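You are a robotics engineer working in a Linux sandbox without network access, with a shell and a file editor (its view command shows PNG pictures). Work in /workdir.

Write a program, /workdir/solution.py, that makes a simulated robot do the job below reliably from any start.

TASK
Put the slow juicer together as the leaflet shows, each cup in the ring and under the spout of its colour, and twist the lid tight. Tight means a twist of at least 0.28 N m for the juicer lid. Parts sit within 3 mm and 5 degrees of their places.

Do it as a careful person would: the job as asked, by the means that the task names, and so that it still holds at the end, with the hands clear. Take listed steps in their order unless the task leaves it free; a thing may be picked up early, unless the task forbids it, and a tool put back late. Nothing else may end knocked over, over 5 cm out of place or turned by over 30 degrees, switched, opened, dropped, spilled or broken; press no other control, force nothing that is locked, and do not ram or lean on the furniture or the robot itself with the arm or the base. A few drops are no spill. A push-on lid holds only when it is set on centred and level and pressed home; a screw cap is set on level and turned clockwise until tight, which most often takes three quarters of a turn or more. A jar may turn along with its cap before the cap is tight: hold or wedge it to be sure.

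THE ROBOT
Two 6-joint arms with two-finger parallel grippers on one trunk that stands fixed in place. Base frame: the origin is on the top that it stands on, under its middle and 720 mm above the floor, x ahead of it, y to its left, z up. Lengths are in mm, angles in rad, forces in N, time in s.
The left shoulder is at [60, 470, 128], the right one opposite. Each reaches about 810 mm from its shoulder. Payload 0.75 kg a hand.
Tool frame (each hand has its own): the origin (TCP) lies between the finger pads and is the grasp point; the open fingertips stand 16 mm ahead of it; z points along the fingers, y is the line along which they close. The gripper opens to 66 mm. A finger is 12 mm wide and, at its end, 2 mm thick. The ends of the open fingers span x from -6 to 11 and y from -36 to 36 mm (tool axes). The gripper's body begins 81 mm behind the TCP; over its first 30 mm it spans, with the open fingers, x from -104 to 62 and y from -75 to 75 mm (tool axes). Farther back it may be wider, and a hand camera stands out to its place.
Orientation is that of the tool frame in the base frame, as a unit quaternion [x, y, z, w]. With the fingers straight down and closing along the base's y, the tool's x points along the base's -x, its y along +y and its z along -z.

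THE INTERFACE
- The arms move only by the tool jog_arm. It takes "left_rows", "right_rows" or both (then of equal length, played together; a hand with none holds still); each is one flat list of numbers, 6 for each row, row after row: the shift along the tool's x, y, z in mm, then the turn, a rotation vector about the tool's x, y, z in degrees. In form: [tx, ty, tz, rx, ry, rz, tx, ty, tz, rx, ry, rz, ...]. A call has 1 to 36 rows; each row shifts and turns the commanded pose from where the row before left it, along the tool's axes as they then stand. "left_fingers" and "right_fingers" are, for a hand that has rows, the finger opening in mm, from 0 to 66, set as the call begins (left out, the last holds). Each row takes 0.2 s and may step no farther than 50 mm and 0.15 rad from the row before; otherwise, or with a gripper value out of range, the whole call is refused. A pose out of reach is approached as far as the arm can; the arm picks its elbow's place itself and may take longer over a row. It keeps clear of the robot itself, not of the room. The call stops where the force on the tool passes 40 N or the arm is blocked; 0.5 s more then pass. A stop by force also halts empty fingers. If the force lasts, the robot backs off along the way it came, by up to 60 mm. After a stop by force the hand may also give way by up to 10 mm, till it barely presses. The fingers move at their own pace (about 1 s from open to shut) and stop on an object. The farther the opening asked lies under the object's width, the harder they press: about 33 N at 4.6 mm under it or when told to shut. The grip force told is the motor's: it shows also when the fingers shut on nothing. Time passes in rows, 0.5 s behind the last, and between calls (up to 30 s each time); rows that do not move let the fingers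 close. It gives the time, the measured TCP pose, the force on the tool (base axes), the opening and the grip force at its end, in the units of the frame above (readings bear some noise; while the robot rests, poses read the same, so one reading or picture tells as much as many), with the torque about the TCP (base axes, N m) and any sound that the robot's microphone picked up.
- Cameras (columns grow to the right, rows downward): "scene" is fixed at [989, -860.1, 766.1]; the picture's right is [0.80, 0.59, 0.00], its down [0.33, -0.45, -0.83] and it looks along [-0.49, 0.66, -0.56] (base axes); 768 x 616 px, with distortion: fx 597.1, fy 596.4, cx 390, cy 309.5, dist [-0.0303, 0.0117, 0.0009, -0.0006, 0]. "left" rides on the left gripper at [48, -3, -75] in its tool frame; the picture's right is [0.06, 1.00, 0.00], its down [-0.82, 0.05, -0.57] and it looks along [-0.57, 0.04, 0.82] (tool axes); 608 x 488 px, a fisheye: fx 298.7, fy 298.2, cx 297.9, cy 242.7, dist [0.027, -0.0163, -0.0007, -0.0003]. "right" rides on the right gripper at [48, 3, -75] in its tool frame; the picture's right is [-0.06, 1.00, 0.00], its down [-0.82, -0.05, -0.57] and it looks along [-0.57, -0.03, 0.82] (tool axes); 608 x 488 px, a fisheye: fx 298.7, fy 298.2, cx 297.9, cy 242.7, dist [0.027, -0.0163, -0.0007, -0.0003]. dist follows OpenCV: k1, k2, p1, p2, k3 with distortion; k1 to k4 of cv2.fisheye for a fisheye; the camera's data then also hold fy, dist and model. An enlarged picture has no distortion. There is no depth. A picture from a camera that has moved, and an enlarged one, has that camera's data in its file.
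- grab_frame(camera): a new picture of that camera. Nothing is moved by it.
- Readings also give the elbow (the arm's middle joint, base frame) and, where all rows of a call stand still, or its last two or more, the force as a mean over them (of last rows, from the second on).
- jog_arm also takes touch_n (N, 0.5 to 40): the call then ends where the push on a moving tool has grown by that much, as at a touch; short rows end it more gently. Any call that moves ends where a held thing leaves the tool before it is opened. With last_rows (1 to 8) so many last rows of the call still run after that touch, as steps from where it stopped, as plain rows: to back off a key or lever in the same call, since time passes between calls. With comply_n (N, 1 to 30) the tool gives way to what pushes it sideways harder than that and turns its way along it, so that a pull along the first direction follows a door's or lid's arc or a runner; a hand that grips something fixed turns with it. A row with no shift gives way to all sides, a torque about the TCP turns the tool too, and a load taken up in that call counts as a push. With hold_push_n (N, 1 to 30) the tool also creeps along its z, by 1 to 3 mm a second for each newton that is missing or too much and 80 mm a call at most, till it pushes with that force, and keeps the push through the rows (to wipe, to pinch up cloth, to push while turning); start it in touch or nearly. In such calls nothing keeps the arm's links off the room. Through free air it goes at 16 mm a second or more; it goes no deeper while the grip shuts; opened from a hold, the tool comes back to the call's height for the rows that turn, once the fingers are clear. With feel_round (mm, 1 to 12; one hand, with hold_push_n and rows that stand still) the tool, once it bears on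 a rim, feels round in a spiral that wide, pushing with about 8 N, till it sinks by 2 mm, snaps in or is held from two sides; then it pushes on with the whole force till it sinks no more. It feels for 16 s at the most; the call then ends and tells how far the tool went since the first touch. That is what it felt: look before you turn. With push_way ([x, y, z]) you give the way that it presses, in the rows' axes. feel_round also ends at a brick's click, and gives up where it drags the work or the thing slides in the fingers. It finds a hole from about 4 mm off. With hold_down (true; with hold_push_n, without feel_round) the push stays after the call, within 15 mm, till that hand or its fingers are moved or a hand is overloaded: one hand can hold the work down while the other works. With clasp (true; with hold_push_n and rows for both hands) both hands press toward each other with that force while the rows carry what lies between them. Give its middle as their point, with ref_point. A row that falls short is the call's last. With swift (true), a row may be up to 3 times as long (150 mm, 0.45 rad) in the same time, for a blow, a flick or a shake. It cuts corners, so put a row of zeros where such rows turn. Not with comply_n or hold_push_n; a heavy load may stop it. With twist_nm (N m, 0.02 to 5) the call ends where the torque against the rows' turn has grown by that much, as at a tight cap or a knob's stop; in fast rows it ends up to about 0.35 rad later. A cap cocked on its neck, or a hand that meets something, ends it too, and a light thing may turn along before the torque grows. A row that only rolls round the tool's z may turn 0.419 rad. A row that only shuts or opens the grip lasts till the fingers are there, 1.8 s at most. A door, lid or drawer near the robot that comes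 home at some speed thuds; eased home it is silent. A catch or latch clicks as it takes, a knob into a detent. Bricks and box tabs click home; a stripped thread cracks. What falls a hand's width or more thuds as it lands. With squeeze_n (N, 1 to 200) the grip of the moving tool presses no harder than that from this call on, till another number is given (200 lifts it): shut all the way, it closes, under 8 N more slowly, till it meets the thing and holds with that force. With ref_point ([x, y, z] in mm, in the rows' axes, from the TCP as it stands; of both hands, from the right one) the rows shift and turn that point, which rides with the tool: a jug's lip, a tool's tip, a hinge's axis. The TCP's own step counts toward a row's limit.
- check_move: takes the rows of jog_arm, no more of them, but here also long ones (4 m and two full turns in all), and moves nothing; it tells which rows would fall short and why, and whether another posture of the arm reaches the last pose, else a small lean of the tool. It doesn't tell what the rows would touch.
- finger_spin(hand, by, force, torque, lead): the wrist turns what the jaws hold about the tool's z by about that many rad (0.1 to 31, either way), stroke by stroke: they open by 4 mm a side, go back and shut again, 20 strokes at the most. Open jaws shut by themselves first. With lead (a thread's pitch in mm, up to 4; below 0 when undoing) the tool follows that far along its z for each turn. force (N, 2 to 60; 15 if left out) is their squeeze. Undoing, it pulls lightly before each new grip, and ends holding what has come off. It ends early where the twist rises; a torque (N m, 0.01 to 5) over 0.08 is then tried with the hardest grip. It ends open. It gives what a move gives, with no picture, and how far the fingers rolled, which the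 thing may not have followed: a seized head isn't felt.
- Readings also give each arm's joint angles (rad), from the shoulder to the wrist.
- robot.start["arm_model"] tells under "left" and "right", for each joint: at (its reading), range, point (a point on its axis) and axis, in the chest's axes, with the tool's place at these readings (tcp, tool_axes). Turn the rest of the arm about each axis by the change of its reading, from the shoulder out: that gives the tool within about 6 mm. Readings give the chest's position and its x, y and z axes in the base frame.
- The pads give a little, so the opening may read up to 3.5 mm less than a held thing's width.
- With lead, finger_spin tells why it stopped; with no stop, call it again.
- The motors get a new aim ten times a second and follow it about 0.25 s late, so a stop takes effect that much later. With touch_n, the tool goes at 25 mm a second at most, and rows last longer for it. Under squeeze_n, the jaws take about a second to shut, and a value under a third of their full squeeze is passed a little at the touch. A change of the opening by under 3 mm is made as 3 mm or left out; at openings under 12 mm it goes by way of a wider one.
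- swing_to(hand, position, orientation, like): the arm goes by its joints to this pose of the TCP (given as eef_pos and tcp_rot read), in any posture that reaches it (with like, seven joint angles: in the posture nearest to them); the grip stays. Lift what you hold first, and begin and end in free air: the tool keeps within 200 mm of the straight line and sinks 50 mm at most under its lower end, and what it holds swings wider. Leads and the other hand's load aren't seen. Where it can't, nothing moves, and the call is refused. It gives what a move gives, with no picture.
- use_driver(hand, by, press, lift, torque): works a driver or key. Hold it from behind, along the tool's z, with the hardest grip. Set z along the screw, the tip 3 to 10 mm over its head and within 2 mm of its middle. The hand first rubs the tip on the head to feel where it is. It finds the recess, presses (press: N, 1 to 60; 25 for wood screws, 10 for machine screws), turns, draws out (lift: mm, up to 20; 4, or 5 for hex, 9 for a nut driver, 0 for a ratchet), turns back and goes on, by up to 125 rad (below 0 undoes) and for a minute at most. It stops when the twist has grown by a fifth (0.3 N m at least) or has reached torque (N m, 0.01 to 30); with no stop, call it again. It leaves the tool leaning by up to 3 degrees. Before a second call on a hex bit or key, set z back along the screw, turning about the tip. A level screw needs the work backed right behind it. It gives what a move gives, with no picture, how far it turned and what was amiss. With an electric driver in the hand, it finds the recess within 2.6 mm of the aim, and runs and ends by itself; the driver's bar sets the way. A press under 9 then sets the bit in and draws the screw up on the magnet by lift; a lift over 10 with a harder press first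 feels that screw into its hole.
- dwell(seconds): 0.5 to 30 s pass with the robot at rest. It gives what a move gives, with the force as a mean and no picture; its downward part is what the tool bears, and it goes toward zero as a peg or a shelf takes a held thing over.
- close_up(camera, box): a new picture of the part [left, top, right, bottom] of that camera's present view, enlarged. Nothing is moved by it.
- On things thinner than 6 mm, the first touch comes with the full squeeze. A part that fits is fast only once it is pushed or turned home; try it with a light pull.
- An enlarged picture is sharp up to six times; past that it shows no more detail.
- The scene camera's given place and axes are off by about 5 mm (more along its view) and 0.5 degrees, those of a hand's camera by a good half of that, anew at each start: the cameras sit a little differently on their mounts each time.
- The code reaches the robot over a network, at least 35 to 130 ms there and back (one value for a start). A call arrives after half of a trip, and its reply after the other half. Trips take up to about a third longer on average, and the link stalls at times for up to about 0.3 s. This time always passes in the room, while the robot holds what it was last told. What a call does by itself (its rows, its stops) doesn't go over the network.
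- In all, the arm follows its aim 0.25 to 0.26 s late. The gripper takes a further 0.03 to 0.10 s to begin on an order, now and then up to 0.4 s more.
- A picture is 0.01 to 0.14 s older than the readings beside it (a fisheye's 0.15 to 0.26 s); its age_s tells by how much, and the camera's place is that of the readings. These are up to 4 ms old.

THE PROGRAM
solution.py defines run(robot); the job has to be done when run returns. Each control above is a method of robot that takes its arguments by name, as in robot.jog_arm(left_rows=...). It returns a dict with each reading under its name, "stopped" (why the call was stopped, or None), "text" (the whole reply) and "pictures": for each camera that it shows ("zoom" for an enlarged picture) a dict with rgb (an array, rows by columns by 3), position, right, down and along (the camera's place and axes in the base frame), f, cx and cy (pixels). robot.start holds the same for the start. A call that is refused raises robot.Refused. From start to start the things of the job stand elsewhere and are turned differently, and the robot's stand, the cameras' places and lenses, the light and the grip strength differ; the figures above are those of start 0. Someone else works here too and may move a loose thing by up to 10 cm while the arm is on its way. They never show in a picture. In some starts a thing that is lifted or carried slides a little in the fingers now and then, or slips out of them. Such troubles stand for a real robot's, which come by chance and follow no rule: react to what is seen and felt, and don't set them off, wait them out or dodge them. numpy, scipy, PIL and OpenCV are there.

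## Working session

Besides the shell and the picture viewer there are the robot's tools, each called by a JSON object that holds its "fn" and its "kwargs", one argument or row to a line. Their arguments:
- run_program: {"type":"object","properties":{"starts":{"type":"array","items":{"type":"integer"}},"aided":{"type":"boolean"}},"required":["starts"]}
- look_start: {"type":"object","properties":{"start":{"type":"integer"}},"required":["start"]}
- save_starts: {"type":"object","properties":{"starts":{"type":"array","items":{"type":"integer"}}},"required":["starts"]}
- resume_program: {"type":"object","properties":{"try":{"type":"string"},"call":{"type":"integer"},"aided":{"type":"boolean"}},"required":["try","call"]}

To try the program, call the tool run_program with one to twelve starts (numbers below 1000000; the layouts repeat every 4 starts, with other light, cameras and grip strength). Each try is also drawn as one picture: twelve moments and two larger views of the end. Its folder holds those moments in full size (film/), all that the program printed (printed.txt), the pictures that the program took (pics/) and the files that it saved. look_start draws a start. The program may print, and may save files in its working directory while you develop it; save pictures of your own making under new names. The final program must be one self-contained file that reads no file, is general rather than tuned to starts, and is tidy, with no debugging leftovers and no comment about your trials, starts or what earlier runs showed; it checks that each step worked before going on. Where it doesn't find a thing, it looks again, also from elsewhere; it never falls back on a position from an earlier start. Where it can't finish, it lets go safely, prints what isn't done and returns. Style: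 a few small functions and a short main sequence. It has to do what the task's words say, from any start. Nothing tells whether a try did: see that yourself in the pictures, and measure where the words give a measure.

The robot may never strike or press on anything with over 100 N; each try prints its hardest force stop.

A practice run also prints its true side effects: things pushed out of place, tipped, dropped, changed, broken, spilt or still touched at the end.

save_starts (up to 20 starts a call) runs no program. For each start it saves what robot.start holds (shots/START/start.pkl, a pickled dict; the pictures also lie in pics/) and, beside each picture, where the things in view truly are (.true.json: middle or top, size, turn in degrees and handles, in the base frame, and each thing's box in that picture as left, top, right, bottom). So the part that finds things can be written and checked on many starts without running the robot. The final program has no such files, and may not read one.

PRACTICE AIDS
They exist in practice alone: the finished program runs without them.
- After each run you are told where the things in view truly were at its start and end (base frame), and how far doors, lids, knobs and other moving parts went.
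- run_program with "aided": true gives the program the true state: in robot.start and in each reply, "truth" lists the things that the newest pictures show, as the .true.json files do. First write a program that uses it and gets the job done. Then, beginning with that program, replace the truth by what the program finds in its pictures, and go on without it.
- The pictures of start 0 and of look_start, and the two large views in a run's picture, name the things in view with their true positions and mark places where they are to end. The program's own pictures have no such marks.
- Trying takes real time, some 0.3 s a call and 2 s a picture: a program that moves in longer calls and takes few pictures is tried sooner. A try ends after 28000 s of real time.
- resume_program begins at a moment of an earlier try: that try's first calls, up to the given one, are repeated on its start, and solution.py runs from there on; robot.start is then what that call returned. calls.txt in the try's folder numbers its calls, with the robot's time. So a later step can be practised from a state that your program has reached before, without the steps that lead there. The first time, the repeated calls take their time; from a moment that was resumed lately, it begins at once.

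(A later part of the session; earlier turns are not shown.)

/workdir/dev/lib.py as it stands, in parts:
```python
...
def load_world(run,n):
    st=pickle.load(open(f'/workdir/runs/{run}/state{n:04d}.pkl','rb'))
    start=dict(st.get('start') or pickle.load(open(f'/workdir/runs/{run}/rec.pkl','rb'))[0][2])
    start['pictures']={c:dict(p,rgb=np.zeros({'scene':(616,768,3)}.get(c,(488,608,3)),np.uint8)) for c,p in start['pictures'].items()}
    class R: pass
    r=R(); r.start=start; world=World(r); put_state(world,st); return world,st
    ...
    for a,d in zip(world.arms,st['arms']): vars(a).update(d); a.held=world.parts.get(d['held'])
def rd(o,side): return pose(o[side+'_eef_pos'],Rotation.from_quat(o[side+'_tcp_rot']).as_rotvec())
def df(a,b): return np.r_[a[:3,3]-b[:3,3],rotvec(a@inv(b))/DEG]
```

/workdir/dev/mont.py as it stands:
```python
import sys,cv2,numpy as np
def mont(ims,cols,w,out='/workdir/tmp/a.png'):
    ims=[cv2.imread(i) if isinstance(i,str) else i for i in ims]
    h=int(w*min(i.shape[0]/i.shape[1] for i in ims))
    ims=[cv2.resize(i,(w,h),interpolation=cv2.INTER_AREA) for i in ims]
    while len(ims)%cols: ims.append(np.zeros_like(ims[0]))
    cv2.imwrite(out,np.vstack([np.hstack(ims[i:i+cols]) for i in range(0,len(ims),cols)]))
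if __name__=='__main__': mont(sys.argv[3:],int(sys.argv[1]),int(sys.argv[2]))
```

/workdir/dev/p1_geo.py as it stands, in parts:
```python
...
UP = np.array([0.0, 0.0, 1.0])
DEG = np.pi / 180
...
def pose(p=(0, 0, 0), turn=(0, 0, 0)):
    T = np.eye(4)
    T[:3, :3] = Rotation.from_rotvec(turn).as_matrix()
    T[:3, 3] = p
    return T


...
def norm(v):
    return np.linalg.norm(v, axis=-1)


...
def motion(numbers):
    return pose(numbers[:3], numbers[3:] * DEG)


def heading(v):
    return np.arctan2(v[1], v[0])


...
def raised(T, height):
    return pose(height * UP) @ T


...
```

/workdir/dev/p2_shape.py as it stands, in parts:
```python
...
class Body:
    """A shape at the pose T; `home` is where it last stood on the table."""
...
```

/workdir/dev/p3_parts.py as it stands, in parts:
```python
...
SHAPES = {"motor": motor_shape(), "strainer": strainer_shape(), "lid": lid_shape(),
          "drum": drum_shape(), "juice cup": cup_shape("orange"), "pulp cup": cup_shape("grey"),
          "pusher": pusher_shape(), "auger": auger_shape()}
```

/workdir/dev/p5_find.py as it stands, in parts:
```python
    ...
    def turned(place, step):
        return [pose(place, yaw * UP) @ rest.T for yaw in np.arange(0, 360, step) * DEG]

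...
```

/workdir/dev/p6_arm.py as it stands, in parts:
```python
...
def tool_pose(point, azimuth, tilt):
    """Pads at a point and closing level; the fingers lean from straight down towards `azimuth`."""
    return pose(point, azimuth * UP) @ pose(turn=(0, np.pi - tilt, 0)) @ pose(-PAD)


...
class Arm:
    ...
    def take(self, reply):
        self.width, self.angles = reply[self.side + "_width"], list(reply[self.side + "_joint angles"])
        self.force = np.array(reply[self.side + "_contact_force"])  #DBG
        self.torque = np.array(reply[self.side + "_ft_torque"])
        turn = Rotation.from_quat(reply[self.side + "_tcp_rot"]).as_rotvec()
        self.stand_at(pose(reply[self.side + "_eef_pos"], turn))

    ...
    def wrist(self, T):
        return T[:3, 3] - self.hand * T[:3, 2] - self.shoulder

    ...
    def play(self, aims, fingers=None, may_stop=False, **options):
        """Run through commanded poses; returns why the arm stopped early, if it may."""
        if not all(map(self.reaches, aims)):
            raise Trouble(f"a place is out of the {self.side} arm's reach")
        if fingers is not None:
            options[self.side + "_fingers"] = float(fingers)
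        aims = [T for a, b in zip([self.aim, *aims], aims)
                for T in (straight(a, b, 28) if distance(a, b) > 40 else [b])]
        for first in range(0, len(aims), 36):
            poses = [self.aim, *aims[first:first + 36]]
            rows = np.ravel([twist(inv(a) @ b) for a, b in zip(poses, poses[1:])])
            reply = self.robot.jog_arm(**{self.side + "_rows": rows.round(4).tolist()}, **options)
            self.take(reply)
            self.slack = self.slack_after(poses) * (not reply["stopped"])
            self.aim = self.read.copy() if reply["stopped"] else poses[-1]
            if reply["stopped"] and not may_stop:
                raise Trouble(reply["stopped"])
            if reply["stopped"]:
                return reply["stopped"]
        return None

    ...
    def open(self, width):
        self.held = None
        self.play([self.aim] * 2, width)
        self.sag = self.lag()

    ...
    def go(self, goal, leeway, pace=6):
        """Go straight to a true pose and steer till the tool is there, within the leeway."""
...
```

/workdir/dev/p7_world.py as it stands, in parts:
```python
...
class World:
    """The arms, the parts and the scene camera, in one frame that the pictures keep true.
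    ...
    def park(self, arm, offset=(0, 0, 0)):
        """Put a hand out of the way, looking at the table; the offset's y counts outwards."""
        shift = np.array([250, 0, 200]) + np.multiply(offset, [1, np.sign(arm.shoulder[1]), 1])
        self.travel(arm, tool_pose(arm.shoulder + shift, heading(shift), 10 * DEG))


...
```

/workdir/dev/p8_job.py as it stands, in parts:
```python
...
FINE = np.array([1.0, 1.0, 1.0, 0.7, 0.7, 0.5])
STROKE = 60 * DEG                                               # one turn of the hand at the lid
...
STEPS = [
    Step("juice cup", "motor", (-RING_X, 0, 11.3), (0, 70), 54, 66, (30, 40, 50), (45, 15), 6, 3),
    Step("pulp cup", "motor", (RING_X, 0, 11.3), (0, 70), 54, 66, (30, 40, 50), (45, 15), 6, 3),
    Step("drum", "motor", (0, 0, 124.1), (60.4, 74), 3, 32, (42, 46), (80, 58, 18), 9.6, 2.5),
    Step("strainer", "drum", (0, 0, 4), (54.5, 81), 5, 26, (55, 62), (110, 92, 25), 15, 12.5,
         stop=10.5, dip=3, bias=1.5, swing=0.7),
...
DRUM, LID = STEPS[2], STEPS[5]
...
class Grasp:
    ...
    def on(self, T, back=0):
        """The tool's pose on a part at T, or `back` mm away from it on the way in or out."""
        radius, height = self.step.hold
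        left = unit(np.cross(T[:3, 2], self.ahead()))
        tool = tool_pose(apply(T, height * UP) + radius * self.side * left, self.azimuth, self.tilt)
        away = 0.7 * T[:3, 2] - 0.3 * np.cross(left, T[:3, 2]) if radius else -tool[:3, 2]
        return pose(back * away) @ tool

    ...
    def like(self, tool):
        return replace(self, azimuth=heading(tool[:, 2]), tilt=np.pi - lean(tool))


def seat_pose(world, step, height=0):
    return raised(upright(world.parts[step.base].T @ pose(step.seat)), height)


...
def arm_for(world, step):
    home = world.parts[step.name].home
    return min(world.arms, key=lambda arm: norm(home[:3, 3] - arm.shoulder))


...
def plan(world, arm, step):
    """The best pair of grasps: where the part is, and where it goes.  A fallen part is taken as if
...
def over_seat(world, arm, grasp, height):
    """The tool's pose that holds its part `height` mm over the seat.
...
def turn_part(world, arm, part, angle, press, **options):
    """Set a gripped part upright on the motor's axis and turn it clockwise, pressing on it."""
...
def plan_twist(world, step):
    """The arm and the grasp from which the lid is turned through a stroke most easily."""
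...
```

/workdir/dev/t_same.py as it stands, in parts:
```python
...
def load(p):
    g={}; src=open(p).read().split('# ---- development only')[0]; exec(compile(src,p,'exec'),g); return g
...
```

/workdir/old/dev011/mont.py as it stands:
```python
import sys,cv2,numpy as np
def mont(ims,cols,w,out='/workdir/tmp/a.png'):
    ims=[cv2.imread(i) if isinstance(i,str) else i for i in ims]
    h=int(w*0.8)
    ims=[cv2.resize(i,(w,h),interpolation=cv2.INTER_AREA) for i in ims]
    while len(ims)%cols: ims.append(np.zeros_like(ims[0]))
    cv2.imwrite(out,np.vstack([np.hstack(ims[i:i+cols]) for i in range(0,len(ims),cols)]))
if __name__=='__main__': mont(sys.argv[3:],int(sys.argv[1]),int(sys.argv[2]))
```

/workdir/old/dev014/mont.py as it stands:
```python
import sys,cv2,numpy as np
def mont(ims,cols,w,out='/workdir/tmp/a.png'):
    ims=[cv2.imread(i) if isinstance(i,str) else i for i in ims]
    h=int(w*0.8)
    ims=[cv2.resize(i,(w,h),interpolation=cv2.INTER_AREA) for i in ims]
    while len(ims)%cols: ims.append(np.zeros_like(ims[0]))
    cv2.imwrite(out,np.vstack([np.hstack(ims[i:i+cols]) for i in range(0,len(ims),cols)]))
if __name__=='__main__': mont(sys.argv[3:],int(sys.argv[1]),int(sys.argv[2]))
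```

{"fn": "run_program", "kwargs": {
  "starts": [100,101,102,103,104,105,106,107,108,109,110,111]
}}

```text
start 100: the program ran to its end; ended at 686 s after 495 calls; force stops 0; side effects: none; picture: runs/038_start100/film.png
truly, at the start (base frame, mm): juicer motor middle [470.0, -50.0, 87.0], turned 89.0 degrees; juice cup middle [537.0, -410.0, 56.0], turned 90.0 degrees; pulp cup middle [548.0, 354.0, 56.0], turned 99.0 degrees; juicer drum middle [399.0, -340.0, 51.0], turned 90.0 degrees; juicer strainer middle [561.0, 214.0, 46.0], turned 99.0 degrees; juicer auger middle [537.0, -280.0, 51.0], turned 90.0 degrees; juicer pusher middle [416.0, 168.0, 50.0], turned 99.0 degrees; juicer lid middle [407.0, 308.0, 51.0], turned 99.0 degrees; juicer leaflet middle [187.0, -25.0, 133.0], turned 95.0 degrees; grey draining board middle [477.0, 264.0, 4.0], turned 99.0 degrees; white draining board middle [459.0, -340.0, 4.0], turned 90.0 degrees
truly, at the end (base frame, mm): juicer motor middle [469.0, -50.0, 87.0], turned 89.0 degrees; juice cup middle [467.0, -158.0, 60.0], turned 144.0 degrees; pulp cup middle [471.0, 57.0, 60.0], turned 46.0 degrees; juicer drum middle [470.0, -49.0, 168.0], turned 88.0 degrees; juicer strainer middle [470.0, -48.0, 167.0], turned 57.0 degrees; juicer auger middle [470.0, -50.0, 182.0], turned 89.0 degrees; juicer pusher middle [470.0, -49.0, 273.0], turned 115.0 degrees; juicer lid middle [470.0, -49.0, 241.0], turned -11.0 degrees; white draining board middle [459.0, -340.0, 4.0], turned 90.0 degrees; grey draining board middle [477.0, 264.0, 4.0], turned 99.0 degrees
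done

start 101: the program ran to its end; ended at 678 s after 509 calls; force stops 0; side effects: none; picture: runs/038_start101/film.png
truly, at the start (base frame, mm): juicer motor middle [469.0, -45.0, 87.0], turned 86.0 degrees; juice cup middle [572.0, -418.0, 56.0], turned 97.0 degrees; pulp cup middle [537.0, 378.0, 56.0], turned 90.0 degrees; juicer drum middle [426.0, -366.0, 51.0], turned 97.0 degrees; juicer strainer middle [528.0, 238.0, 46.0], turned 90.0 degrees; juicer auger middle [556.0, -289.0, 51.0], turned 97.0 degrees; juicer pusher middle [378.0, 214.0, 50.0], turned 90.0 degrees; juicer lid middle [390.0, 354.0, 51.0], turned 90.0 degrees; juicer leaflet middle [173.0, -33.0, 133.0], turned 92.0 degrees; grey draining board middle [453.0, 300.0, 4.0], turned 90.0 degrees; white draining board middle [486.0, -358.0, 4.0], turned 97.0 degrees
truly, at the end (base frame, mm): juicer motor middle [469.0, -45.0, 87.0], turned 86.0 degrees; juice cup middle [463.0, -154.0, 60.0], turned 171.0 degrees; pulp cup middle [477.0, 61.0, 60.0], turned 37.0 degrees; juicer drum middle [469.0, -44.0, 168.0], turned 86.0 degrees; juicer strainer middle [469.0, -44.0, 167.0], turned 90.0 degrees; juicer auger middle [469.0, -45.0, 182.0], turned 86.0 degrees; juicer pusher middle [468.0, -44.0, 273.0], turned 117.0 degrees; juicer lid middle [469.0, -44.0, 241.0], turned -3.0 degrees; white draining board middle [486.0, -358.0, 4.0], turned 97.0 degrees; grey draining board middle [453.0, 300.0, 4.0], turned 90.0 degrees
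trouble: stopped in row 4 (right hand): the held thing left the tool; the commanded pose is now the measured one
done

start 102: the program ran to its end; ended at 719 s after 522 calls; force stops 0; side effects: none; picture: runs/038_start102/film.png
truly, at the start (base frame, mm): juicer motor middle [500.0, -16.0, 87.0], turned 81.0 degrees; juice cup middle [556.0, -403.0, 56.0], turned 93.0 degrees; pulp cup middle [542.0, 398.0, 56.0], turned 90.0 degrees; juicer drum middle [415.0, -340.0, 51.0], turned 93.0 degrees; juicer strainer middle [532.0, 258.0, 46.0], turned 90.0 degrees; juicer auger middle [550.0, -273.0, 51.0], turned 93.0 degrees; juicer pusher middle [382.0, 234.0, 50.0], turned 90.0 degrees; juicer lid middle [395.0, 374.0, 51.0], turned 90.0 degrees; grey draining board middle [457.0, 320.0, 4.0], turned 90.0 degrees; white draining board middle [475.0, -337.0, 4.0], turned 93.0 degrees; juicer leaflet middle [164.0, -14.0, 133.0], turned 91.0 degrees
truly, at the end (base frame, mm): juicer motor middle [500.0, -16.0, 87.0], turned 81.0 degrees; juice cup middle [483.0, -122.0, 60.0], turned 144.0 degrees; pulp cup middle [517.0, 90.0, 60.0], turned 50.0 degrees; juicer drum middle [499.0, -16.0, 168.0], turned 81.0 degrees; juicer strainer middle [500.0, -16.0, 167.0], turned 91.0 degrees; juicer auger middle [500.0, -16.0, 182.0], turned 81.0 degrees; juicer pusher middle [499.0, -16.0, 273.0], turned 118.0 degrees; juicer lid middle [499.0, -16.0, 241.0], turned 1.0 degrees; grey draining board middle [457.0, 320.0, 4.0], turned 90.0 degrees; white draining board middle [475.0, -337.0, 4.0], turned 93.0 degrees
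done

start 103: the program ran to its end; ended at 592 s after 444 calls; force stops 0; side effects: none; picture: runs/038_start103/film.png
truly, at the start (base frame, mm): juicer motor middle [469.0, -45.0, 87.0], turned 88.0 degrees; juice cup middle [553.0, -410.0, 56.0], turned 90.0 degrees; pulp cup middle [561.0, 362.0, 56.0], turned 81.0 degrees; juicer drum middle [415.0, -340.0, 51.0], turned 90.0 degrees; juicer strainer middle [529.0, 226.0, 46.0], turned 81.0 degrees; juicer auger middle [553.0, -280.0, 51.0], turned 90.0 degrees; juicer pusher middle [378.0, 227.0, 50.0], turned 81.0 degrees; juicer lid middle [413.0, 363.0, 51.0], turned 81.0 degrees; juicer leaflet middle [169.0, -58.0, 133.0], turned 86.0 degrees; grey draining board middle [465.0, 299.0, 4.0], turned 81.0 degrees; white draining board middle [475.0, -340.0, 4.0], turned 90.0 degrees
truly, at the end (base frame, mm): juicer motor middle [469.0, -45.0, 87.0], turned 88.0 degrees; juice cup middle [465.0, -152.0, 60.0], turned 148.0 degrees; pulp cup middle [474.0, 62.0, 60.0], turned 30.0 degrees; juicer drum middle [470.0, -44.0, 168.0], turned 87.0 degrees; juicer strainer middle [470.0, -44.0, 167.0], turned 74.0 degrees; juicer auger middle [470.0, -45.0, 182.0], turned 88.0 degrees; juicer pusher middle [470.0, -43.0, 273.0], turned 108.0 degrees; juicer lid middle [470.0, -44.0, 241.0], turned -11.0 degrees; white draining board middle [475.0, -340.0, 4.0], turned 90.0 degrees; grey draining board middle [465.0, 299.0, 4.0], turned 81.0 degrees
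done

start 104: the program ran to its end; ended at 665 s after 502 calls; force stops 0; side effects: none; picture: runs/038_start104/film.png
truly, at the start (base frame, mm): juicer motor middle [470.0, -50.0, 87.0], turned 89.0 degrees; juice cup middle [537.0, -410.0, 56.0], turned 90.0 degrees; pulp cup middle [548.0, 354.0, 56.0], turned 99.0 degrees; juicer drum middle [399.0, -340.0, 51.0], turned 90.0 degrees; juicer strainer middle [560.0, 215.0, 46.0], turned 99.0 degrees; juicer auger middle [537.0, -280.0, 51.0], turned 90.0 degrees; juicer pusher middle [416.0, 168.0, 50.0], turned 99.0 degrees; juicer lid middle [407.0, 308.0, 51.0], turned 99.0 degrees; juicer leaflet middle [187.0, -25.0, 133.0], turned 95.0 degrees; grey draining board middle [477.0, 264.0, 4.0], turned 99.0 degrees; white draining board middle [459.0, -340.0, 4.0], turned 90.0 degrees
truly, at the end (base frame, mm): juicer motor middle [470.0, -50.0, 87.0], turned 89.0 degrees; juice cup middle [469.0, -159.0, 60.0], turned 149.0 degrees; pulp cup middle [471.0, 59.0, 60.0], turned 51.0 degrees; juicer drum middle [470.0, -49.0, 168.0], turned 90.0 degrees; juicer strainer middle [470.0, -49.0, 167.0], turned 101.0 degrees; juicer auger middle [470.0, -50.0, 182.0], turned 89.0 degrees; juicer pusher middle [470.0, -49.0, 273.0], turned 117.0 degrees; juicer lid middle [470.0, -49.0, 241.0], turned 0.0 degrees; white draining board middle [459.0, -340.0, 4.0], turned 90.0 degrees; grey draining board middle [477.0, 264.0, 4.0], turned 99.0 degrees
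done

start 105: the program ran to its end; ended at 707 s after 544 calls; force stops 0; side effects: none; picture: runs/038_start105/film.png
truly, at the start (base frame, mm): juicer motor middle [469.0, -45.0, 87.0], turned 86.0 degrees; juice cup middle [572.0, -418.0, 56.0], turned 97.0 degrees; pulp cup middle [537.0, 378.0, 56.0], turned 90.0 degrees; juicer drum middle [426.0, -366.0, 51.0], turned 97.0 degrees; juicer strainer middle [528.0, 238.0, 46.0], turned 90.0 degrees; juicer auger middle [556.0, -289.0, 51.0], turned 97.0 degrees; juicer pusher middle [378.0, 214.0, 50.0], turned 90.0 degrees; juicer lid middle [390.0, 354.0, 51.0], turned 90.0 degrees; juicer leaflet middle [173.0, -33.0, 133.0], turned 92.0 degrees; grey draining board middle [453.0, 300.0, 4.0], turned 90.0 degrees
truly, at the end (base frame, mm): juicer motor middle [469.0, -45.0, 87.0], turned 86.0 degrees; juice cup middle [462.0, -154.0, 60.0], turned 139.0 degrees; pulp cup middle [477.0, 63.0, 60.0], turned 38.0 degrees; juicer drum middle [469.0, -44.0, 168.0], turned 86.0 degrees; juicer strainer middle [468.0, -45.0, 167.0], turned 73.0 degrees; juicer auger middle [470.0, -45.0, 182.0], turned 86.0 degrees; juicer pusher middle [468.0, -45.0, 273.0], turned 123.0 degrees; juicer lid middle [469.0, -44.0, 241.0], turned -2.0 degrees; white draining board middle [486.0, -358.0, 4.0], turned 97.0 degrees; grey draining board middle [453.0, 300.0, 4.0], turned 90.0 degrees
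done

start 106: the program ran to its end; ended at 685 s after 509 calls; force stops 0; side effects: none; picture: runs/038_start106/film.png
truly, at the start (base frame, mm): juicer motor middle [500.0, -16.0, 87.0], turned 81.0 degrees; juice cup middle [556.0, -403.0, 56.0], turned 93.0 degrees; pulp cup middle [542.0, 398.0, 56.0], turned 90.0 degrees; juicer drum middle [415.0, -340.0, 51.0], turned 93.0 degrees; juicer strainer middle [532.0, 258.0, 46.0], turned 90.0 degrees; juicer auger middle [550.0, -273.0, 51.0], turned 93.0 degrees; juicer pusher middle [382.0, 234.0, 50.0], turned 90.0 degrees; juicer lid middle [395.0, 374.0, 51.0], turned 90.0 degrees; grey draining board middle [457.0, 320.0, 4.0], turned 90.0 degrees; juicer leaflet middle [164.0, -14.0, 133.0], turned 91.0 degrees; white draining board middle [475.0, -337.0, 4.0], turned 93.0 degrees
truly, at the end (base frame, mm): juicer motor middle [500.0, -16.0, 87.0], turned 81.0 degrees; juice cup middle [483.0, -122.0, 60.0], turned 143.0 degrees; pulp cup middle [517.0, 90.0, 60.0], turned 30.0 degrees; juicer drum middle [500.0, -15.0, 168.0], turned 81.0 degrees; juicer strainer middle [500.0, -14.0, 167.0], turned 98.0 degrees; juicer auger middle [500.0, -16.0, 182.0], turned 81.0 degrees; juicer pusher middle [501.0, -15.0, 273.0], turned 118.0 degrees; juicer lid middle [500.0, -15.0, 241.0], turned 0.0 degrees; grey draining board middle [457.0, 320.0, 4.0], turned 90.0 degrees; white draining board middle [475.0, -337.0, 4.0], turned 93.0 degrees
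done

start 107: the program ran to its end; ended at 635 s after 462 calls; force stops 0; side effects: none; picture: runs/038_start107/film.png
truly, at the start (base frame, mm): juicer motor middle [469.0, -45.0, 87.0], turned 88.0 degrees; juice cup middle [553.0, -410.0, 56.0], turned 90.0 degrees; pulp cup middle [561.0, 362.0, 56.0], turned 81.0 degrees; juicer drum middle [415.0, -340.0, 51.0], turned 90.0 degrees; juicer strainer middle [529.0, 226.0, 46.0], turned 81.0 degrees; juicer auger middle [553.0, -280.0, 51.0], turned 90.0 degrees; juicer pusher middle [378.0, 227.0, 50.0], turned 81.0 degrees; juicer lid middle [413.0, 363.0, 51.0], turned 81.0 degrees; grey draining board middle [465.0, 299.0, 4.0], turned 81.0 degrees; white draining board middle [475.0, -340.0, 4.0], turned 90.0 degrees; juicer leaflet middle [169.0, -57.0, 133.0], turned 86.0 degrees
truly, at the end (base frame, mm): juicer motor middle [469.0, -45.0, 87.0], turned 88.0 degrees; juice cup middle [466.0, -153.0, 60.0], turned 149.0 degrees; pulp cup middle [473.0, 63.0, 60.0], turned 33.0 degrees; juicer drum middle [469.0, -44.0, 168.0], turned 87.0 degrees; juicer strainer middle [469.0, -43.0, 167.0], turned 84.0 degrees; juicer auger middle [470.0, -45.0, 182.0], turned 87.0 degrees; juicer pusher middle [469.0, -44.0, 273.0], turned 109.0 degrees; juicer lid middle [469.0, -44.0, 241.0], turned -27.0 degrees; white draining board middle [475.0, -340.0, 4.0], turned 90.0 degrees; grey draining board middle [465.0, 299.0, 4.0], turned 81.0 degrees
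trouble: stopped in row 7 (left hand): the held thing left the tool; the commanded pose is now the measured one
done

start 108: the program ran to its end; ended at 635 s after 495 calls; force stops 0; side effects: none; picture: runs/038_start108/film.png
truly, at the start (base frame, mm): juicer motor middle [470.0, -50.0, 87.0], turned 89.0 degrees; juice cup middle [537.0, -410.0, 56.0], turned 90.0 degrees; pulp cup middle [548.0, 354.0, 56.0], turned 99.0 degrees; juicer drum middle [399.0, -340.0, 51.0], turned 90.0 degrees; juicer strainer middle [561.0, 214.0, 46.0], turned 99.0 degrees; juicer auger middle [537.0, -280.0, 51.0], turned 90.0 degrees; juicer pusher middle [416.0, 168.0, 50.0], turned 99.0 degrees; juicer lid middle [407.0, 308.0, 51.0], turned 99.0 degrees; juicer leaflet middle [187.0, -25.0, 133.0], turned 95.0 degrees; grey draining board middle [477.0, 264.0, 4.0], turned 99.0 degrees; white draining board middle [459.0, -340.0, 4.0], turned 90.0 degrees
truly, at the end (base frame, mm): juicer motor middle [470.0, -50.0, 87.0], turned 89.0 degrees; juice cup middle [468.0, -158.0, 60.0], turned 150.0 degrees; pulp cup middle [470.0, 58.0, 60.0], turned 47.0 degrees; juicer drum middle [469.0, -49.0, 168.0], turned 89.0 degrees; juicer strainer middle [469.0, -49.0, 167.0], turned 59.0 degrees; juicer auger middle [470.0, -50.0, 182.0], turned 89.0 degrees; juicer pusher middle [468.0, -49.0, 273.0], turned 113.0 degrees; juicer lid middle [469.0, -49.0, 241.0], turned 6.0 degrees; white draining board middle [459.0, -340.0, 4.0], turned 90.0 degrees; grey draining board middle [477.0, 264.0, 4.0], turned 99.0 degrees
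done

start 109: the program ran to its end; ended at 672 s after 496 calls; force stops 0; side effects: none; picture: runs/038_start109/film.png
truly, at the start (base frame, mm): juicer motor middle [469.0, -45.0, 87.0], turned 86.0 degrees; juice cup middle [572.0, -418.0, 56.0], turned 97.0 degrees; pulp cup middle [537.0, 378.0, 56.0], turned 90.0 degrees; juicer drum middle [426.0, -366.0, 51.0], turned 97.0 degrees; juicer strainer middle [528.0, 238.0, 46.0], turned 90.0 degrees; juicer auger middle [556.0, -289.0, 51.0], turned 97.0 degrees; juicer pusher middle [378.0, 214.0, 50.0], turned 90.0 degrees; juicer lid middle [391.0, 354.0, 51.0], turned 90.0 degrees; juicer leaflet middle [173.0, -33.0, 133.0], turned 92.0 degrees; grey draining board middle [453.0, 300.0, 4.0], turned 90.0 degrees; white draining board middle [486.0, -358.0, 4.0], turned 97.0 degrees
truly, at the end (base frame, mm): juicer motor middle [469.0, -45.0, 87.0], turned 86.0 degrees; juice cup middle [463.0, -154.0, 60.0], turned 133.0 degrees; pulp cup middle [477.0, 61.0, 60.0], turned 36.0 degrees; juicer drum middle [468.0, -45.0, 168.0], turned 87.0 degrees; juicer strainer middle [468.0, -46.0, 167.0], turned 59.0 degrees; juicer auger middle [470.0, -45.0, 182.0], turned 87.0 degrees; juicer pusher middle [468.0, -46.0, 273.0], turned 118.0 degrees; juicer lid middle [468.0, -45.0, 241.0], turned 4.0 degrees; white draining board middle [486.0, -358.0, 4.0], turned 97.0 degrees; grey draining board middle [453.0, 300.0, 4.0], turned 90.0 degrees
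trouble: the juice cup is not where it should be
done

start 110: the program ran to its end; ended at 616 s after 467 calls; force stops 0; side effects: none; picture: runs/038_start110/film.png
truly, at the start (base frame, mm): juicer motor middle [500.0, -16.0, 87.0], turned 81.0 degrees; juice cup middle [556.0, -403.0, 56.0], turned 93.0 degrees; pulp cup middle [542.0, 398.0, 56.0], turned 90.0 degrees; juicer drum middle [415.0, -340.0, 51.0], turned 93.0 degrees; juicer strainer middle [532.0, 258.0, 46.0], turned 90.0 degrees; juicer auger middle [550.0, -273.0, 51.0], turned 93.0 degrees; juicer pusher middle [382.0, 234.0, 50.0], turned 90.0 degrees; juicer lid middle [395.0, 374.0, 51.0], turned 90.0 degrees; grey draining board middle [457.0, 320.0, 4.0], turned 90.0 degrees; white draining board middle [475.0, -337.0, 4.0], turned 93.0 degrees; juicer leaflet middle [164.0, -14.0, 133.0], turned 91.0 degrees
truly, at the end (base frame, mm): juicer motor middle [500.0, -16.0, 87.0], turned 81.0 degrees; juice cup middle [482.0, -121.0, 60.0], turned 153.0 degrees; pulp cup middle [517.0, 89.0, 60.0], turned 50.0 degrees; juicer drum middle [499.0, -16.0, 168.0], turned 81.0 degrees; juicer strainer middle [498.0, -16.0, 167.0], turned 91.0 degrees; juicer auger middle [501.0, -16.0, 182.0], turned 81.0 degrees; juicer pusher middle [498.0, -16.0, 273.0], turned 119.0 degrees; juicer lid middle [499.0, -16.0, 241.0], turned 0.0 degrees; white draining board middle [475.0, -337.0, 4.0], turned 93.0 degrees; grey draining board middle [457.0, 320.0, 4.0], turned 90.0 degrees
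done

start 111: the program ran to its end; ended at 603 s after 454 calls; force stops 0; side effects: none; picture: runs/038_start111/film.png
truly, at the start (base frame, mm): juicer motor middle [469.0, -45.0, 87.0], turned 88.0 degrees; juice cup middle [553.0, -410.0, 56.0], turned 90.0 degrees; pulp cup middle [561.0, 362.0, 56.0], turned 81.0 degrees; juicer drum middle [415.0, -340.0, 51.0], turned 90.0 degrees; juicer strainer middle [529.0, 226.0, 46.0], turned 81.0 degrees; juicer auger middle [553.0, -280.0, 51.0], turned 90.0 degrees; juicer pusher middle [378.0, 227.0, 50.0], turned 81.0 degrees; juicer lid middle [413.0, 363.0, 51.0], turned 81.0 degrees; grey draining board middle [465.0, 299.0, 4.0], turned 81.0 degrees; white draining board middle [475.0, -340.0, 4.0], turned 90.0 degrees
truly, at the end (base frame, mm): juicer motor middle [470.0, -45.0, 87.0], turned 88.0 degrees; juice cup middle [466.0, -152.0, 60.0], turned 148.0 degrees; pulp cup middle [473.0, 63.0, 60.0], turned 29.0 degrees; juicer drum middle [469.0, -45.0, 168.0], turned 87.0 degrees; juicer strainer middle [469.0, -45.0, 167.0], turned 68.0 degrees; juicer auger middle [469.0, -45.0, 182.0], turned 86.0 degrees; juicer pusher middle [469.0, -45.0, 273.0], turned 105.0 degrees; juicer lid middle [469.0, -45.0, 241.0], turned -9.0 degrees; white draining board middle [475.0, -340.0, 4.0], turned 90.0 degrees; grey draining board middle [465.0, 299.0, 4.0], turned 81.0 degrees
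done
```

```bash
cd /workdir; md5sum solution.py old/v038/solution.py; ls runs/038_start100 runs/038_start100/film; ls runs/038_start100/pics | wc -l; cut -d' ' -f4- runs/038_start100/calls.txt | sort | uniq -c | sort -rn | head -12 | cut -c1-220; for d in runs/038_start1*; do echo $d $(grep -ci 'twist\|torque' $d/calls.txt); done | tr '\n' ' '
```

```text
7d85769d7e4625d7df8d33330bea3a5f  solution.py
7d85769d7e4625d7df8d33330bea3a5f  old/v038/solution.py
runs/038_start100:
calls.txt
film
film.png
pics
printed.txt
solution.py

runs/038_start100/film:
00_0s.png
01_20s.png
02_57s.png
03_81s.png
04_119s.png
05_150s.png
06_217s.png
07_273s.png
08_385s.png
09_489s.png
10_636s.png
11_686s.png
414
    290 jog_arm
    119 close_up
     85 grab_frame
      1 swing_to
runs/038_start100 0 runs/038_start101 0 runs/038_start102 0 runs/038_start103 0 runs/038_start104 0 runs/038_start105 0 runs/038_start106 0 runs/038_start107 0 runs/038_start108 0 runs/038_start109 0 runs/038_start110 0 runs/038_start111 0 
```

View /workdir/runs/038_start107/film.png

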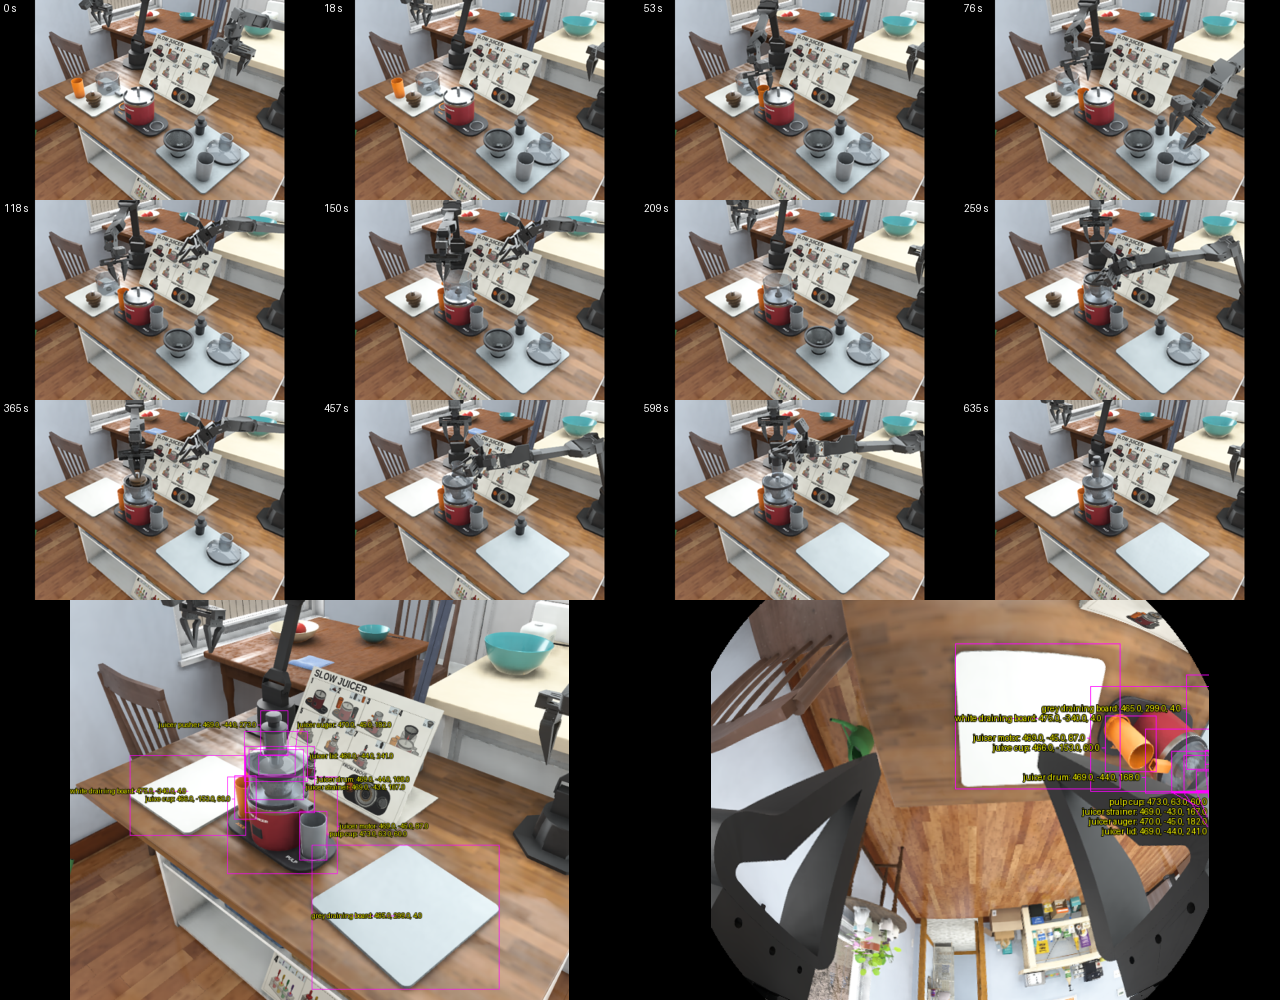

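```bash
cd /workdir; python3 - <<'E'
import pickle,glob,numpy as np
out=[]
for d in sorted(glob.glob('/workdir/runs/03[45]_start*')):
    rec=pickle.load(open(d+'/rec.pkl','rb')); rel={}
    tw=[n for n,(k,a,o) in enumerate(rec) if 'twist_nm' in a]
    if not tw: continue
    for n,(k,a,o) in enumerate(rec):
        t={x['name']:x for x in o.get('truth') or []}
        if 'juicer lid' in t and 'juicer drum' in t and o.get('pictures'): rel[n]=t['juicer lid']['yaw']-t['juicer drum']['yaw']
    a=rel[max(n for n in rel if n<tw[0])]; b=rel[min(n for n in rel if n>tw[-1])]; c=rel[max(rel)]
    out.append(f"{d[-2:]}:{a-b:.0f}/{a-c:.0f}")
print('lid turn against the drum, after last stroke / at the end:',*out)
E
cat > dev/t_reach.py <<'E'
exec(open('/workdir/dev/lib.py').read())
def note(*a): pass
def trial(mx,my,yaw,mirror=False):
    world,st=load_world('035_start57',22)
    M=np.diag([1,-1,1,1.])
    world.parts['motor'].T=pose((mx,my,0),yaw*DEG*UP)
    for p in world.parts.values():
        if mirror: p.T=M@p.T@M
        p.home=p.T
    world.stack=[world.parts['motor']]; row=[]
    for step in STEPS:
        part=world.parts[step.name]; arm=arm_for(world,step); take,give=plan(world,arm,step); seat=seat_pose(world,step)
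        tools=[raised(give.turned(t*DEG).on(seat),h) for h in(0,step.heights[0]) for t in {0,-step.feel}]
        spare=min(arm.upper+arm.fore-norm(arm.wrist(T)) for T in tools)
        row.append(f"{step.name[:3]}{spare:.0f}"+('' if all(map(arm.reaches,tools)) else '!'))
        part.T=seat; world.stack+=[part]*(not step.seat[0])
        if step is LID:
            arm,g=plan_twist(world,step); tools=[g.turned(-t).on(seat) for t in np.linspace(0,STROKE,5)]
            row.append(f"tw{min(arm.upper+arm.fore-norm(arm.wrist(T)) for T in tools):.0f}"+('' if all(map(arm.reaches,tools)) else '!'))
    print((mx,my,yaw),'mirrored' if mirror else '',*row)
for a in [(469,-45,86),(500,-16,81),(440,-45,90),(530,-16,90),(530,-80,100),(530,40,78),(470,60,102),(470,-100,78),(560,-20,90),(500,-16,81,True)]: trial(*a)
E
python3 dev/t_reach.py
```

```text
lid turn against the drum, after last stroke / at the end: 36:91/91 37:88/89 38:90/90 39:90/90 40:91/90 41:91/91 42:89/90 43:90/90 44:91/90 45:90/90 46:91/91 47:104/104 48:91/90 49:90/90 50:91/91 51:92/91 52:90/90 53:90/90 54:90/90 55:91/91 56:89/89 58:90/90 59:89/89
(469, -45, 86)  jui143 pul77 dru70 str53 aug57 lid56 tw70 pus40
(500, -16, 81)  jui118 pul55 dru45 str49 aug22 lid58 tw61 pus42
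(440, -45, 90)  jui158 pul101 dru70 str45 aug73 lid71 tw86 pus55
(530, -16, 90)  jui65 pul57 dru29 str37 aug4 lid40 tw42 pus25
(530, -80, 100)  jui69 pul69 dru65 str-4! aug40 lid8 tw66 pus-5!
(530, 40, 78)  jui66 pul59 dru-6! str47 aug-30! lid74 tw56 pus57
(470, 60, 102)  jui55 pul106 dru14 str72 aug-10! lid93 tw78 pus81
(470, -100, 78)  jui181 pul64 dru80 str15 aug72 lid27 tw101 pus13
(560, -20, 90)  jui55 pul61 dru11 str16 aug-12! lid29 tw37 pus15
(500, -16, 81) mirrored jui118 pul55 dru45 str31 aug22 lid58 tw61 pus42
```

```bash
cd /workdir; nproc; cat > dev/t_dry.py <<'E'
"""Kinematic dry run of the whole job on jittered layouts: t_dry.py FIRST COUNT SCALE"""
exec(open('/workdir/dev/lib.py').read())
from multiprocessing import Pool
LOG=[]
def note(*a): LOG.append(a)
def checkpoint(*a,**k): pass
class Fake:
    Refused=KeyError
    def __init__(s,start): s.start=start; s.T={k:rd(start,k) for k in('left','right')}; s.w={'left':66,'right':66}; s.spare=999
    def reply(s):
        o={'stopped':None}
        for k,T in s.T.items(): o|={k+'_width':s.w[k],k+'_joint angles':[0]*7,k+'_contact_force':[0]*3,k+'_ft_torque':[0,0,0],k+'_tcp_rot':Rotation.from_matrix(T[:3,:3]).as_quat(),k+'_eef_pos':T[:3,3]}
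        return o
    def jog_arm(s,**a):
        for arm in s.world.arms:
            k=arm.side
            for row in np.reshape(a.get(k+'_rows',[]),(-1,6)):
                s.T[k]=s.T[k]@motion(row); s.spare=min(s.spare,arm.upper+arm.fore-norm(arm.wrist(s.T[k])))
            if k+'_fingers' in a: s.w[k]=a[k+'_fingers'] or arm.grasp.step.width
        return s.reply()
    def swing_to(s,hand,position,orientation,like): s.T[hand]=pose(position,Rotation.from_quat(orientation).as_rotvec()); return s.reply()
World.view=lambda *a:None; World.review=lambda *a:None; World.take_bearings=lambda *a:True
def _look(self,views,*a,**k):
    for arm in filter(None,views): arm.seen=arm.read
    return True
World.look=_look
def is_only_mesh(*a): return False
def lower(world,arm,grasp):
    if grasp.step.feel:
        arm.go(over_seat(world,arm,grasp,30),FINE); turn_part(world,arm,arm.held,grasp.step.feel*DEG,0); grasp=grasp.like(arm.tool)
    arm.go(over_seat(world,arm,grasp,grasp.step.stop),FINE); return True
N=[0]
def is_screwed_down(*a): return True
def stroke(world,arm,lid,torque): turn_part(world,arm,lid,STROKE,0); N[0]+=1; return N[0]%2==0
def layout(seed,k):
    r=np.random.default_rng(seed); u=lambda a:r.uniform(-a,a)*k
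    for _ in range(200):
        m=pose((480+u(35),-30+u(40),0),(90+u(12))*DEG*UP); w=pose((475+u(25),-340+u(30),8),(90+u(12))*DEG*UP); g=pose((463+u(25),300+u(40),8),(90+u(12))*DEG*UP)
        if m[1,3]-w[1,3]>280 and g[1,3]-m[1,3]>290: break
    P={'motor':m}
    for n,(x,y) in {'juice cup':(78,-70),'drum':(-60,0),'auger':(78,60)}.items(): P[n]=w@pose((y,-x,0))
    for n,(x,y) in {'pulp cup':(85,78),'strainer':(75,-62),'pusher':(-75,-86),'lid':(-62,54)}.items(): P[n]=g@pose((y,-x,0))
    return P
def one(arg):
    seed,k=arg; LOG.clear()
    w0,st=load_world('035_start57',22); rob=Fake(w0.robot.start); world=rob.world=World(rob)
    world.parts={n:Body(SHAPES[n],T,n) for n,T in layout(seed,k).items()}; world.stack=[world.parts['motor']]
    for arm in world.arms: world.park(arm)
    m=world.stack[0].T; out=[]; bad=False
    jobs=[(mount,s) for s in STEPS]; jobs.insert(-1,(tighten,LID))
    for f,s in jobs:
        rob.spare=999; LOG.clear()
        try: f(world,s); t=''
        except Trouble as e:
            t='!'+str(e)[-22:].replace(' ','_'); bad=True
            for a in world.arms: a.held=a.grasp=None; rob.T[a.side]=a.aim=tool_pose(a.shoulder+[250,0,200],0,.2); rob.w[a.side]=66; a.take(rob.reply())
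            world.parts[s.name].T=seat_pose(world,s)
            if f is mount and not s.seat[0]: world.stack.append(world.parts[s.name])
        gap=min([a[3] for a in LOG if a[0]=='travel'] or [99]); tilt=[a[6] for a in LOG if a[0]=='PLAN']
        if t or gap<12 or rob.spare<12: out.append(f"{s.name[:4]}[t{tilt[0] if tilt else 0:.0f} g{gap:.0f} s{rob.spare:.0f}]{t}")
    return bad,f"{seed} ({m[0,3]:.0f},{m[1,3]:.0f},{heading(m[:,0])/DEG:.0f}) "+' '.join(out) if out else ''
if __name__=='__main__':
    a,n,k=int(sys.argv[1]),int(sys.argv[2]),float(sys.argv[3])
    with Pool(4) as p: res=p.map(one,[(s,k) for s in range(a,a+n)])
    print(sum(b for b,_ in res),'of',n,'failed'); print('\n'.join([t for b,t in sorted(res,key=lambda x:-x[0]) if t][:int(sys.argv[4]) if sys.argv[4:] else 20]))
E
export OMP_NUM_THREADS=1 OPENBLAS_NUM_THREADS=1; time python3 dev/t_dry.py 0 40 1.0
```

```text
2
25 of 40 failed
0 (510,-5,78) auge[t55 g28 s8] lid[t0 g28 s47]!_not_get_round_the_lid
1 (459,-49,96) lid[t70 g28 s125]!_not_get_round_the_lid
4 (511,-29,101) drum[t46 g28 s60]!not_get_round_the_drum lid[t70 g28 s93]!_not_get_round_the_lid lid[t0 g28 s61]!_not_get_round_the_lid push[t80 g28 s153]!t_get_round_the_pusher
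5 (515,-18,84) auge[t55 g28 s9] lid[t70 g28 s82]!_not_get_round_the_lid
6 (504,-35,93) lid[t70 g28 s101]!_not_get_round_the_lid
7 (489,2,97) lid[t0 g28 s33]!_not_get_round_the_lid
9 (476,-31,80) lid[t70 g28 s104]!_not_get_round_the_lid
10 (512,-53,98) drum[t46 g28 s77]!not_get_round_the_drum
14 (503,-41,95) drum[t46 g28 s83]!not_get_round_the_drum
15 (493,-5,86) lid[t70 g28 s88]!_not_get_round_the_lid lid[t0 g28 s56]!_not_get_round_the_lid
16 (485,-36,80) drum[t46 g28 s97]!not_get_round_the_drum lid[t70 g28 s101]!_not_get_round_the_lid
19 (474,4,85) lid[t70 g28 s94]!_not_get_round_the_lid
21 (500,-22,95) lid[t0 g28 s64]!_not_get_round_the_lid push[t80 g28 s153]!t_get_round_the_pusher
22 (471,-54,80) lid[t70 g28 s119]!_not_get_round_the_lid
23 (494,-19,81) lid[t0 g28 s66]!_not_get_round_the_lid
24 (468,-38,92) lid[t70 g28 s113]!_not_get_round_the_lid
25 (456,-70,83) lid[t70 g28 s119]!_not_get_round_the_lid
27 (500,-34,94) drum[t46 g28 s88]!not_get_round_the_drum lid[t70 g28 s102]!_not_get_round_the_lid
28 (505,1,96) auge[t55 g28 s8] lid[t0 g28 s24]!_not_get_round_the_lid
31 (466,-23,102) drum[t46 g28 s89]!not_get_round_the_drum
real	2m10.648s
user	3m25.061s
sys	0m0.787s
```

```bash
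cd /workdir; sed -i 's/^LOG=\[\]$/LOG=[]; PLAY[:]=1e-7; Arm.error=lambda s,T:np.eye(4); Arm.reset_aim=lambda s:None/; s/Pool(4)/Pool(2)/' dev/t_dry.py; export OMP_NUM_THREADS=1 OPENBLAS_NUM_THREADS=1; time python3 dev/t_dry.py 0 60 1.0; time python3 dev/t_dry.py 100 60 1.6 24
```

```text
0 of 60 failed
0 (510,-5,78) auge[t55 g28 s9]
4 (511,-29,101) stra[t62 g28 s10]
10 (512,-53,98) push[t80 g28 s9]
12 (505,-70,91) stra[t62 g14 s5] push[t80 g28 s9]
13 (514,-47,98) push[t80 g28 s12]
17 (504,-57,91) push[t80 g28 s11]
28 (505,1,96) auge[t55 g28 s9]
41 (512,-9,81) auge[t55 g28 s11]
42 (499,-35,99) stra[t62 g28 s11]
52 (511,2,89) auge[t55 g28 s8]
55 (503,-0,83) auge[t55 g28 s11]
3 of 60 failed
109 (536,32,91) drum[t46 g27 s6] auge[t55 g12 s8]!_the_right_arm's_reach
118 (528,26,81) drum[t46 g28 s8] auge[t55 g16 s8]!_the_right_arm's_reach
122 (528,-90,95) stra[t62 g-6 s90]!_hand_has_no_clear_way lid[t70 g13 s6] push[t80 g16 s5]
101 (530,-48,101) stra[t62 g20 s6] push[t80 g28 s10]
103 (527,-11,78) auge[t55 g28 s7]
104 (518,-5,79) auge[t55 g28 s8]
108 (520,-13,75) auge[t55 g28 s8]
110 (528,-28,98) stra[t62 g28 s8]
116 (492,-78,100) stra[t62 g28 s7] push[t80 g28 s11]
117 (486,16,83) auge[t55 g28 s10]
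123 (500,-87,79) stra[t62 g25 s8] lid[t70 g28 s10] push[t80 g17 s10]
124 (512,7,108) auge[t55 g28 s7]
125 (519,-31,86) stra[t62 g28 s4]
133 (533,-28,85) auge[t55 g28 s9]
134 (532,-29,92) stra[t62 g14 s5] auge[t55 g28 s10]
136 (515,-27,77) stra[t62 g28 s9]
137 (520,-59,87) stra[t62 g11 s4] push[t80 g28 s8]
140 (507,1,82) auge[t55 g28 s8]
141 (534,-57,86) stra[t62 g21 s8] lid[t70 g28 s12] push[t80 g15 s11]
145 (499,-75,96) stra[t62 g28 s5] push[t80 g28 s9]
147 (535,6,95) auge[t55 g28 s3]
152 (497,21,96) auge[t55 g28 s7]
153 (529,-24,75) auge[t55 g28 s10]
158 (533,6,94) auge[t55 g28 s4]
real	1m24.706s
user	2m23.577s
sys	0m0.434s

real	1m22.100s
user	2m25.438s
sys	0m0.388s
```

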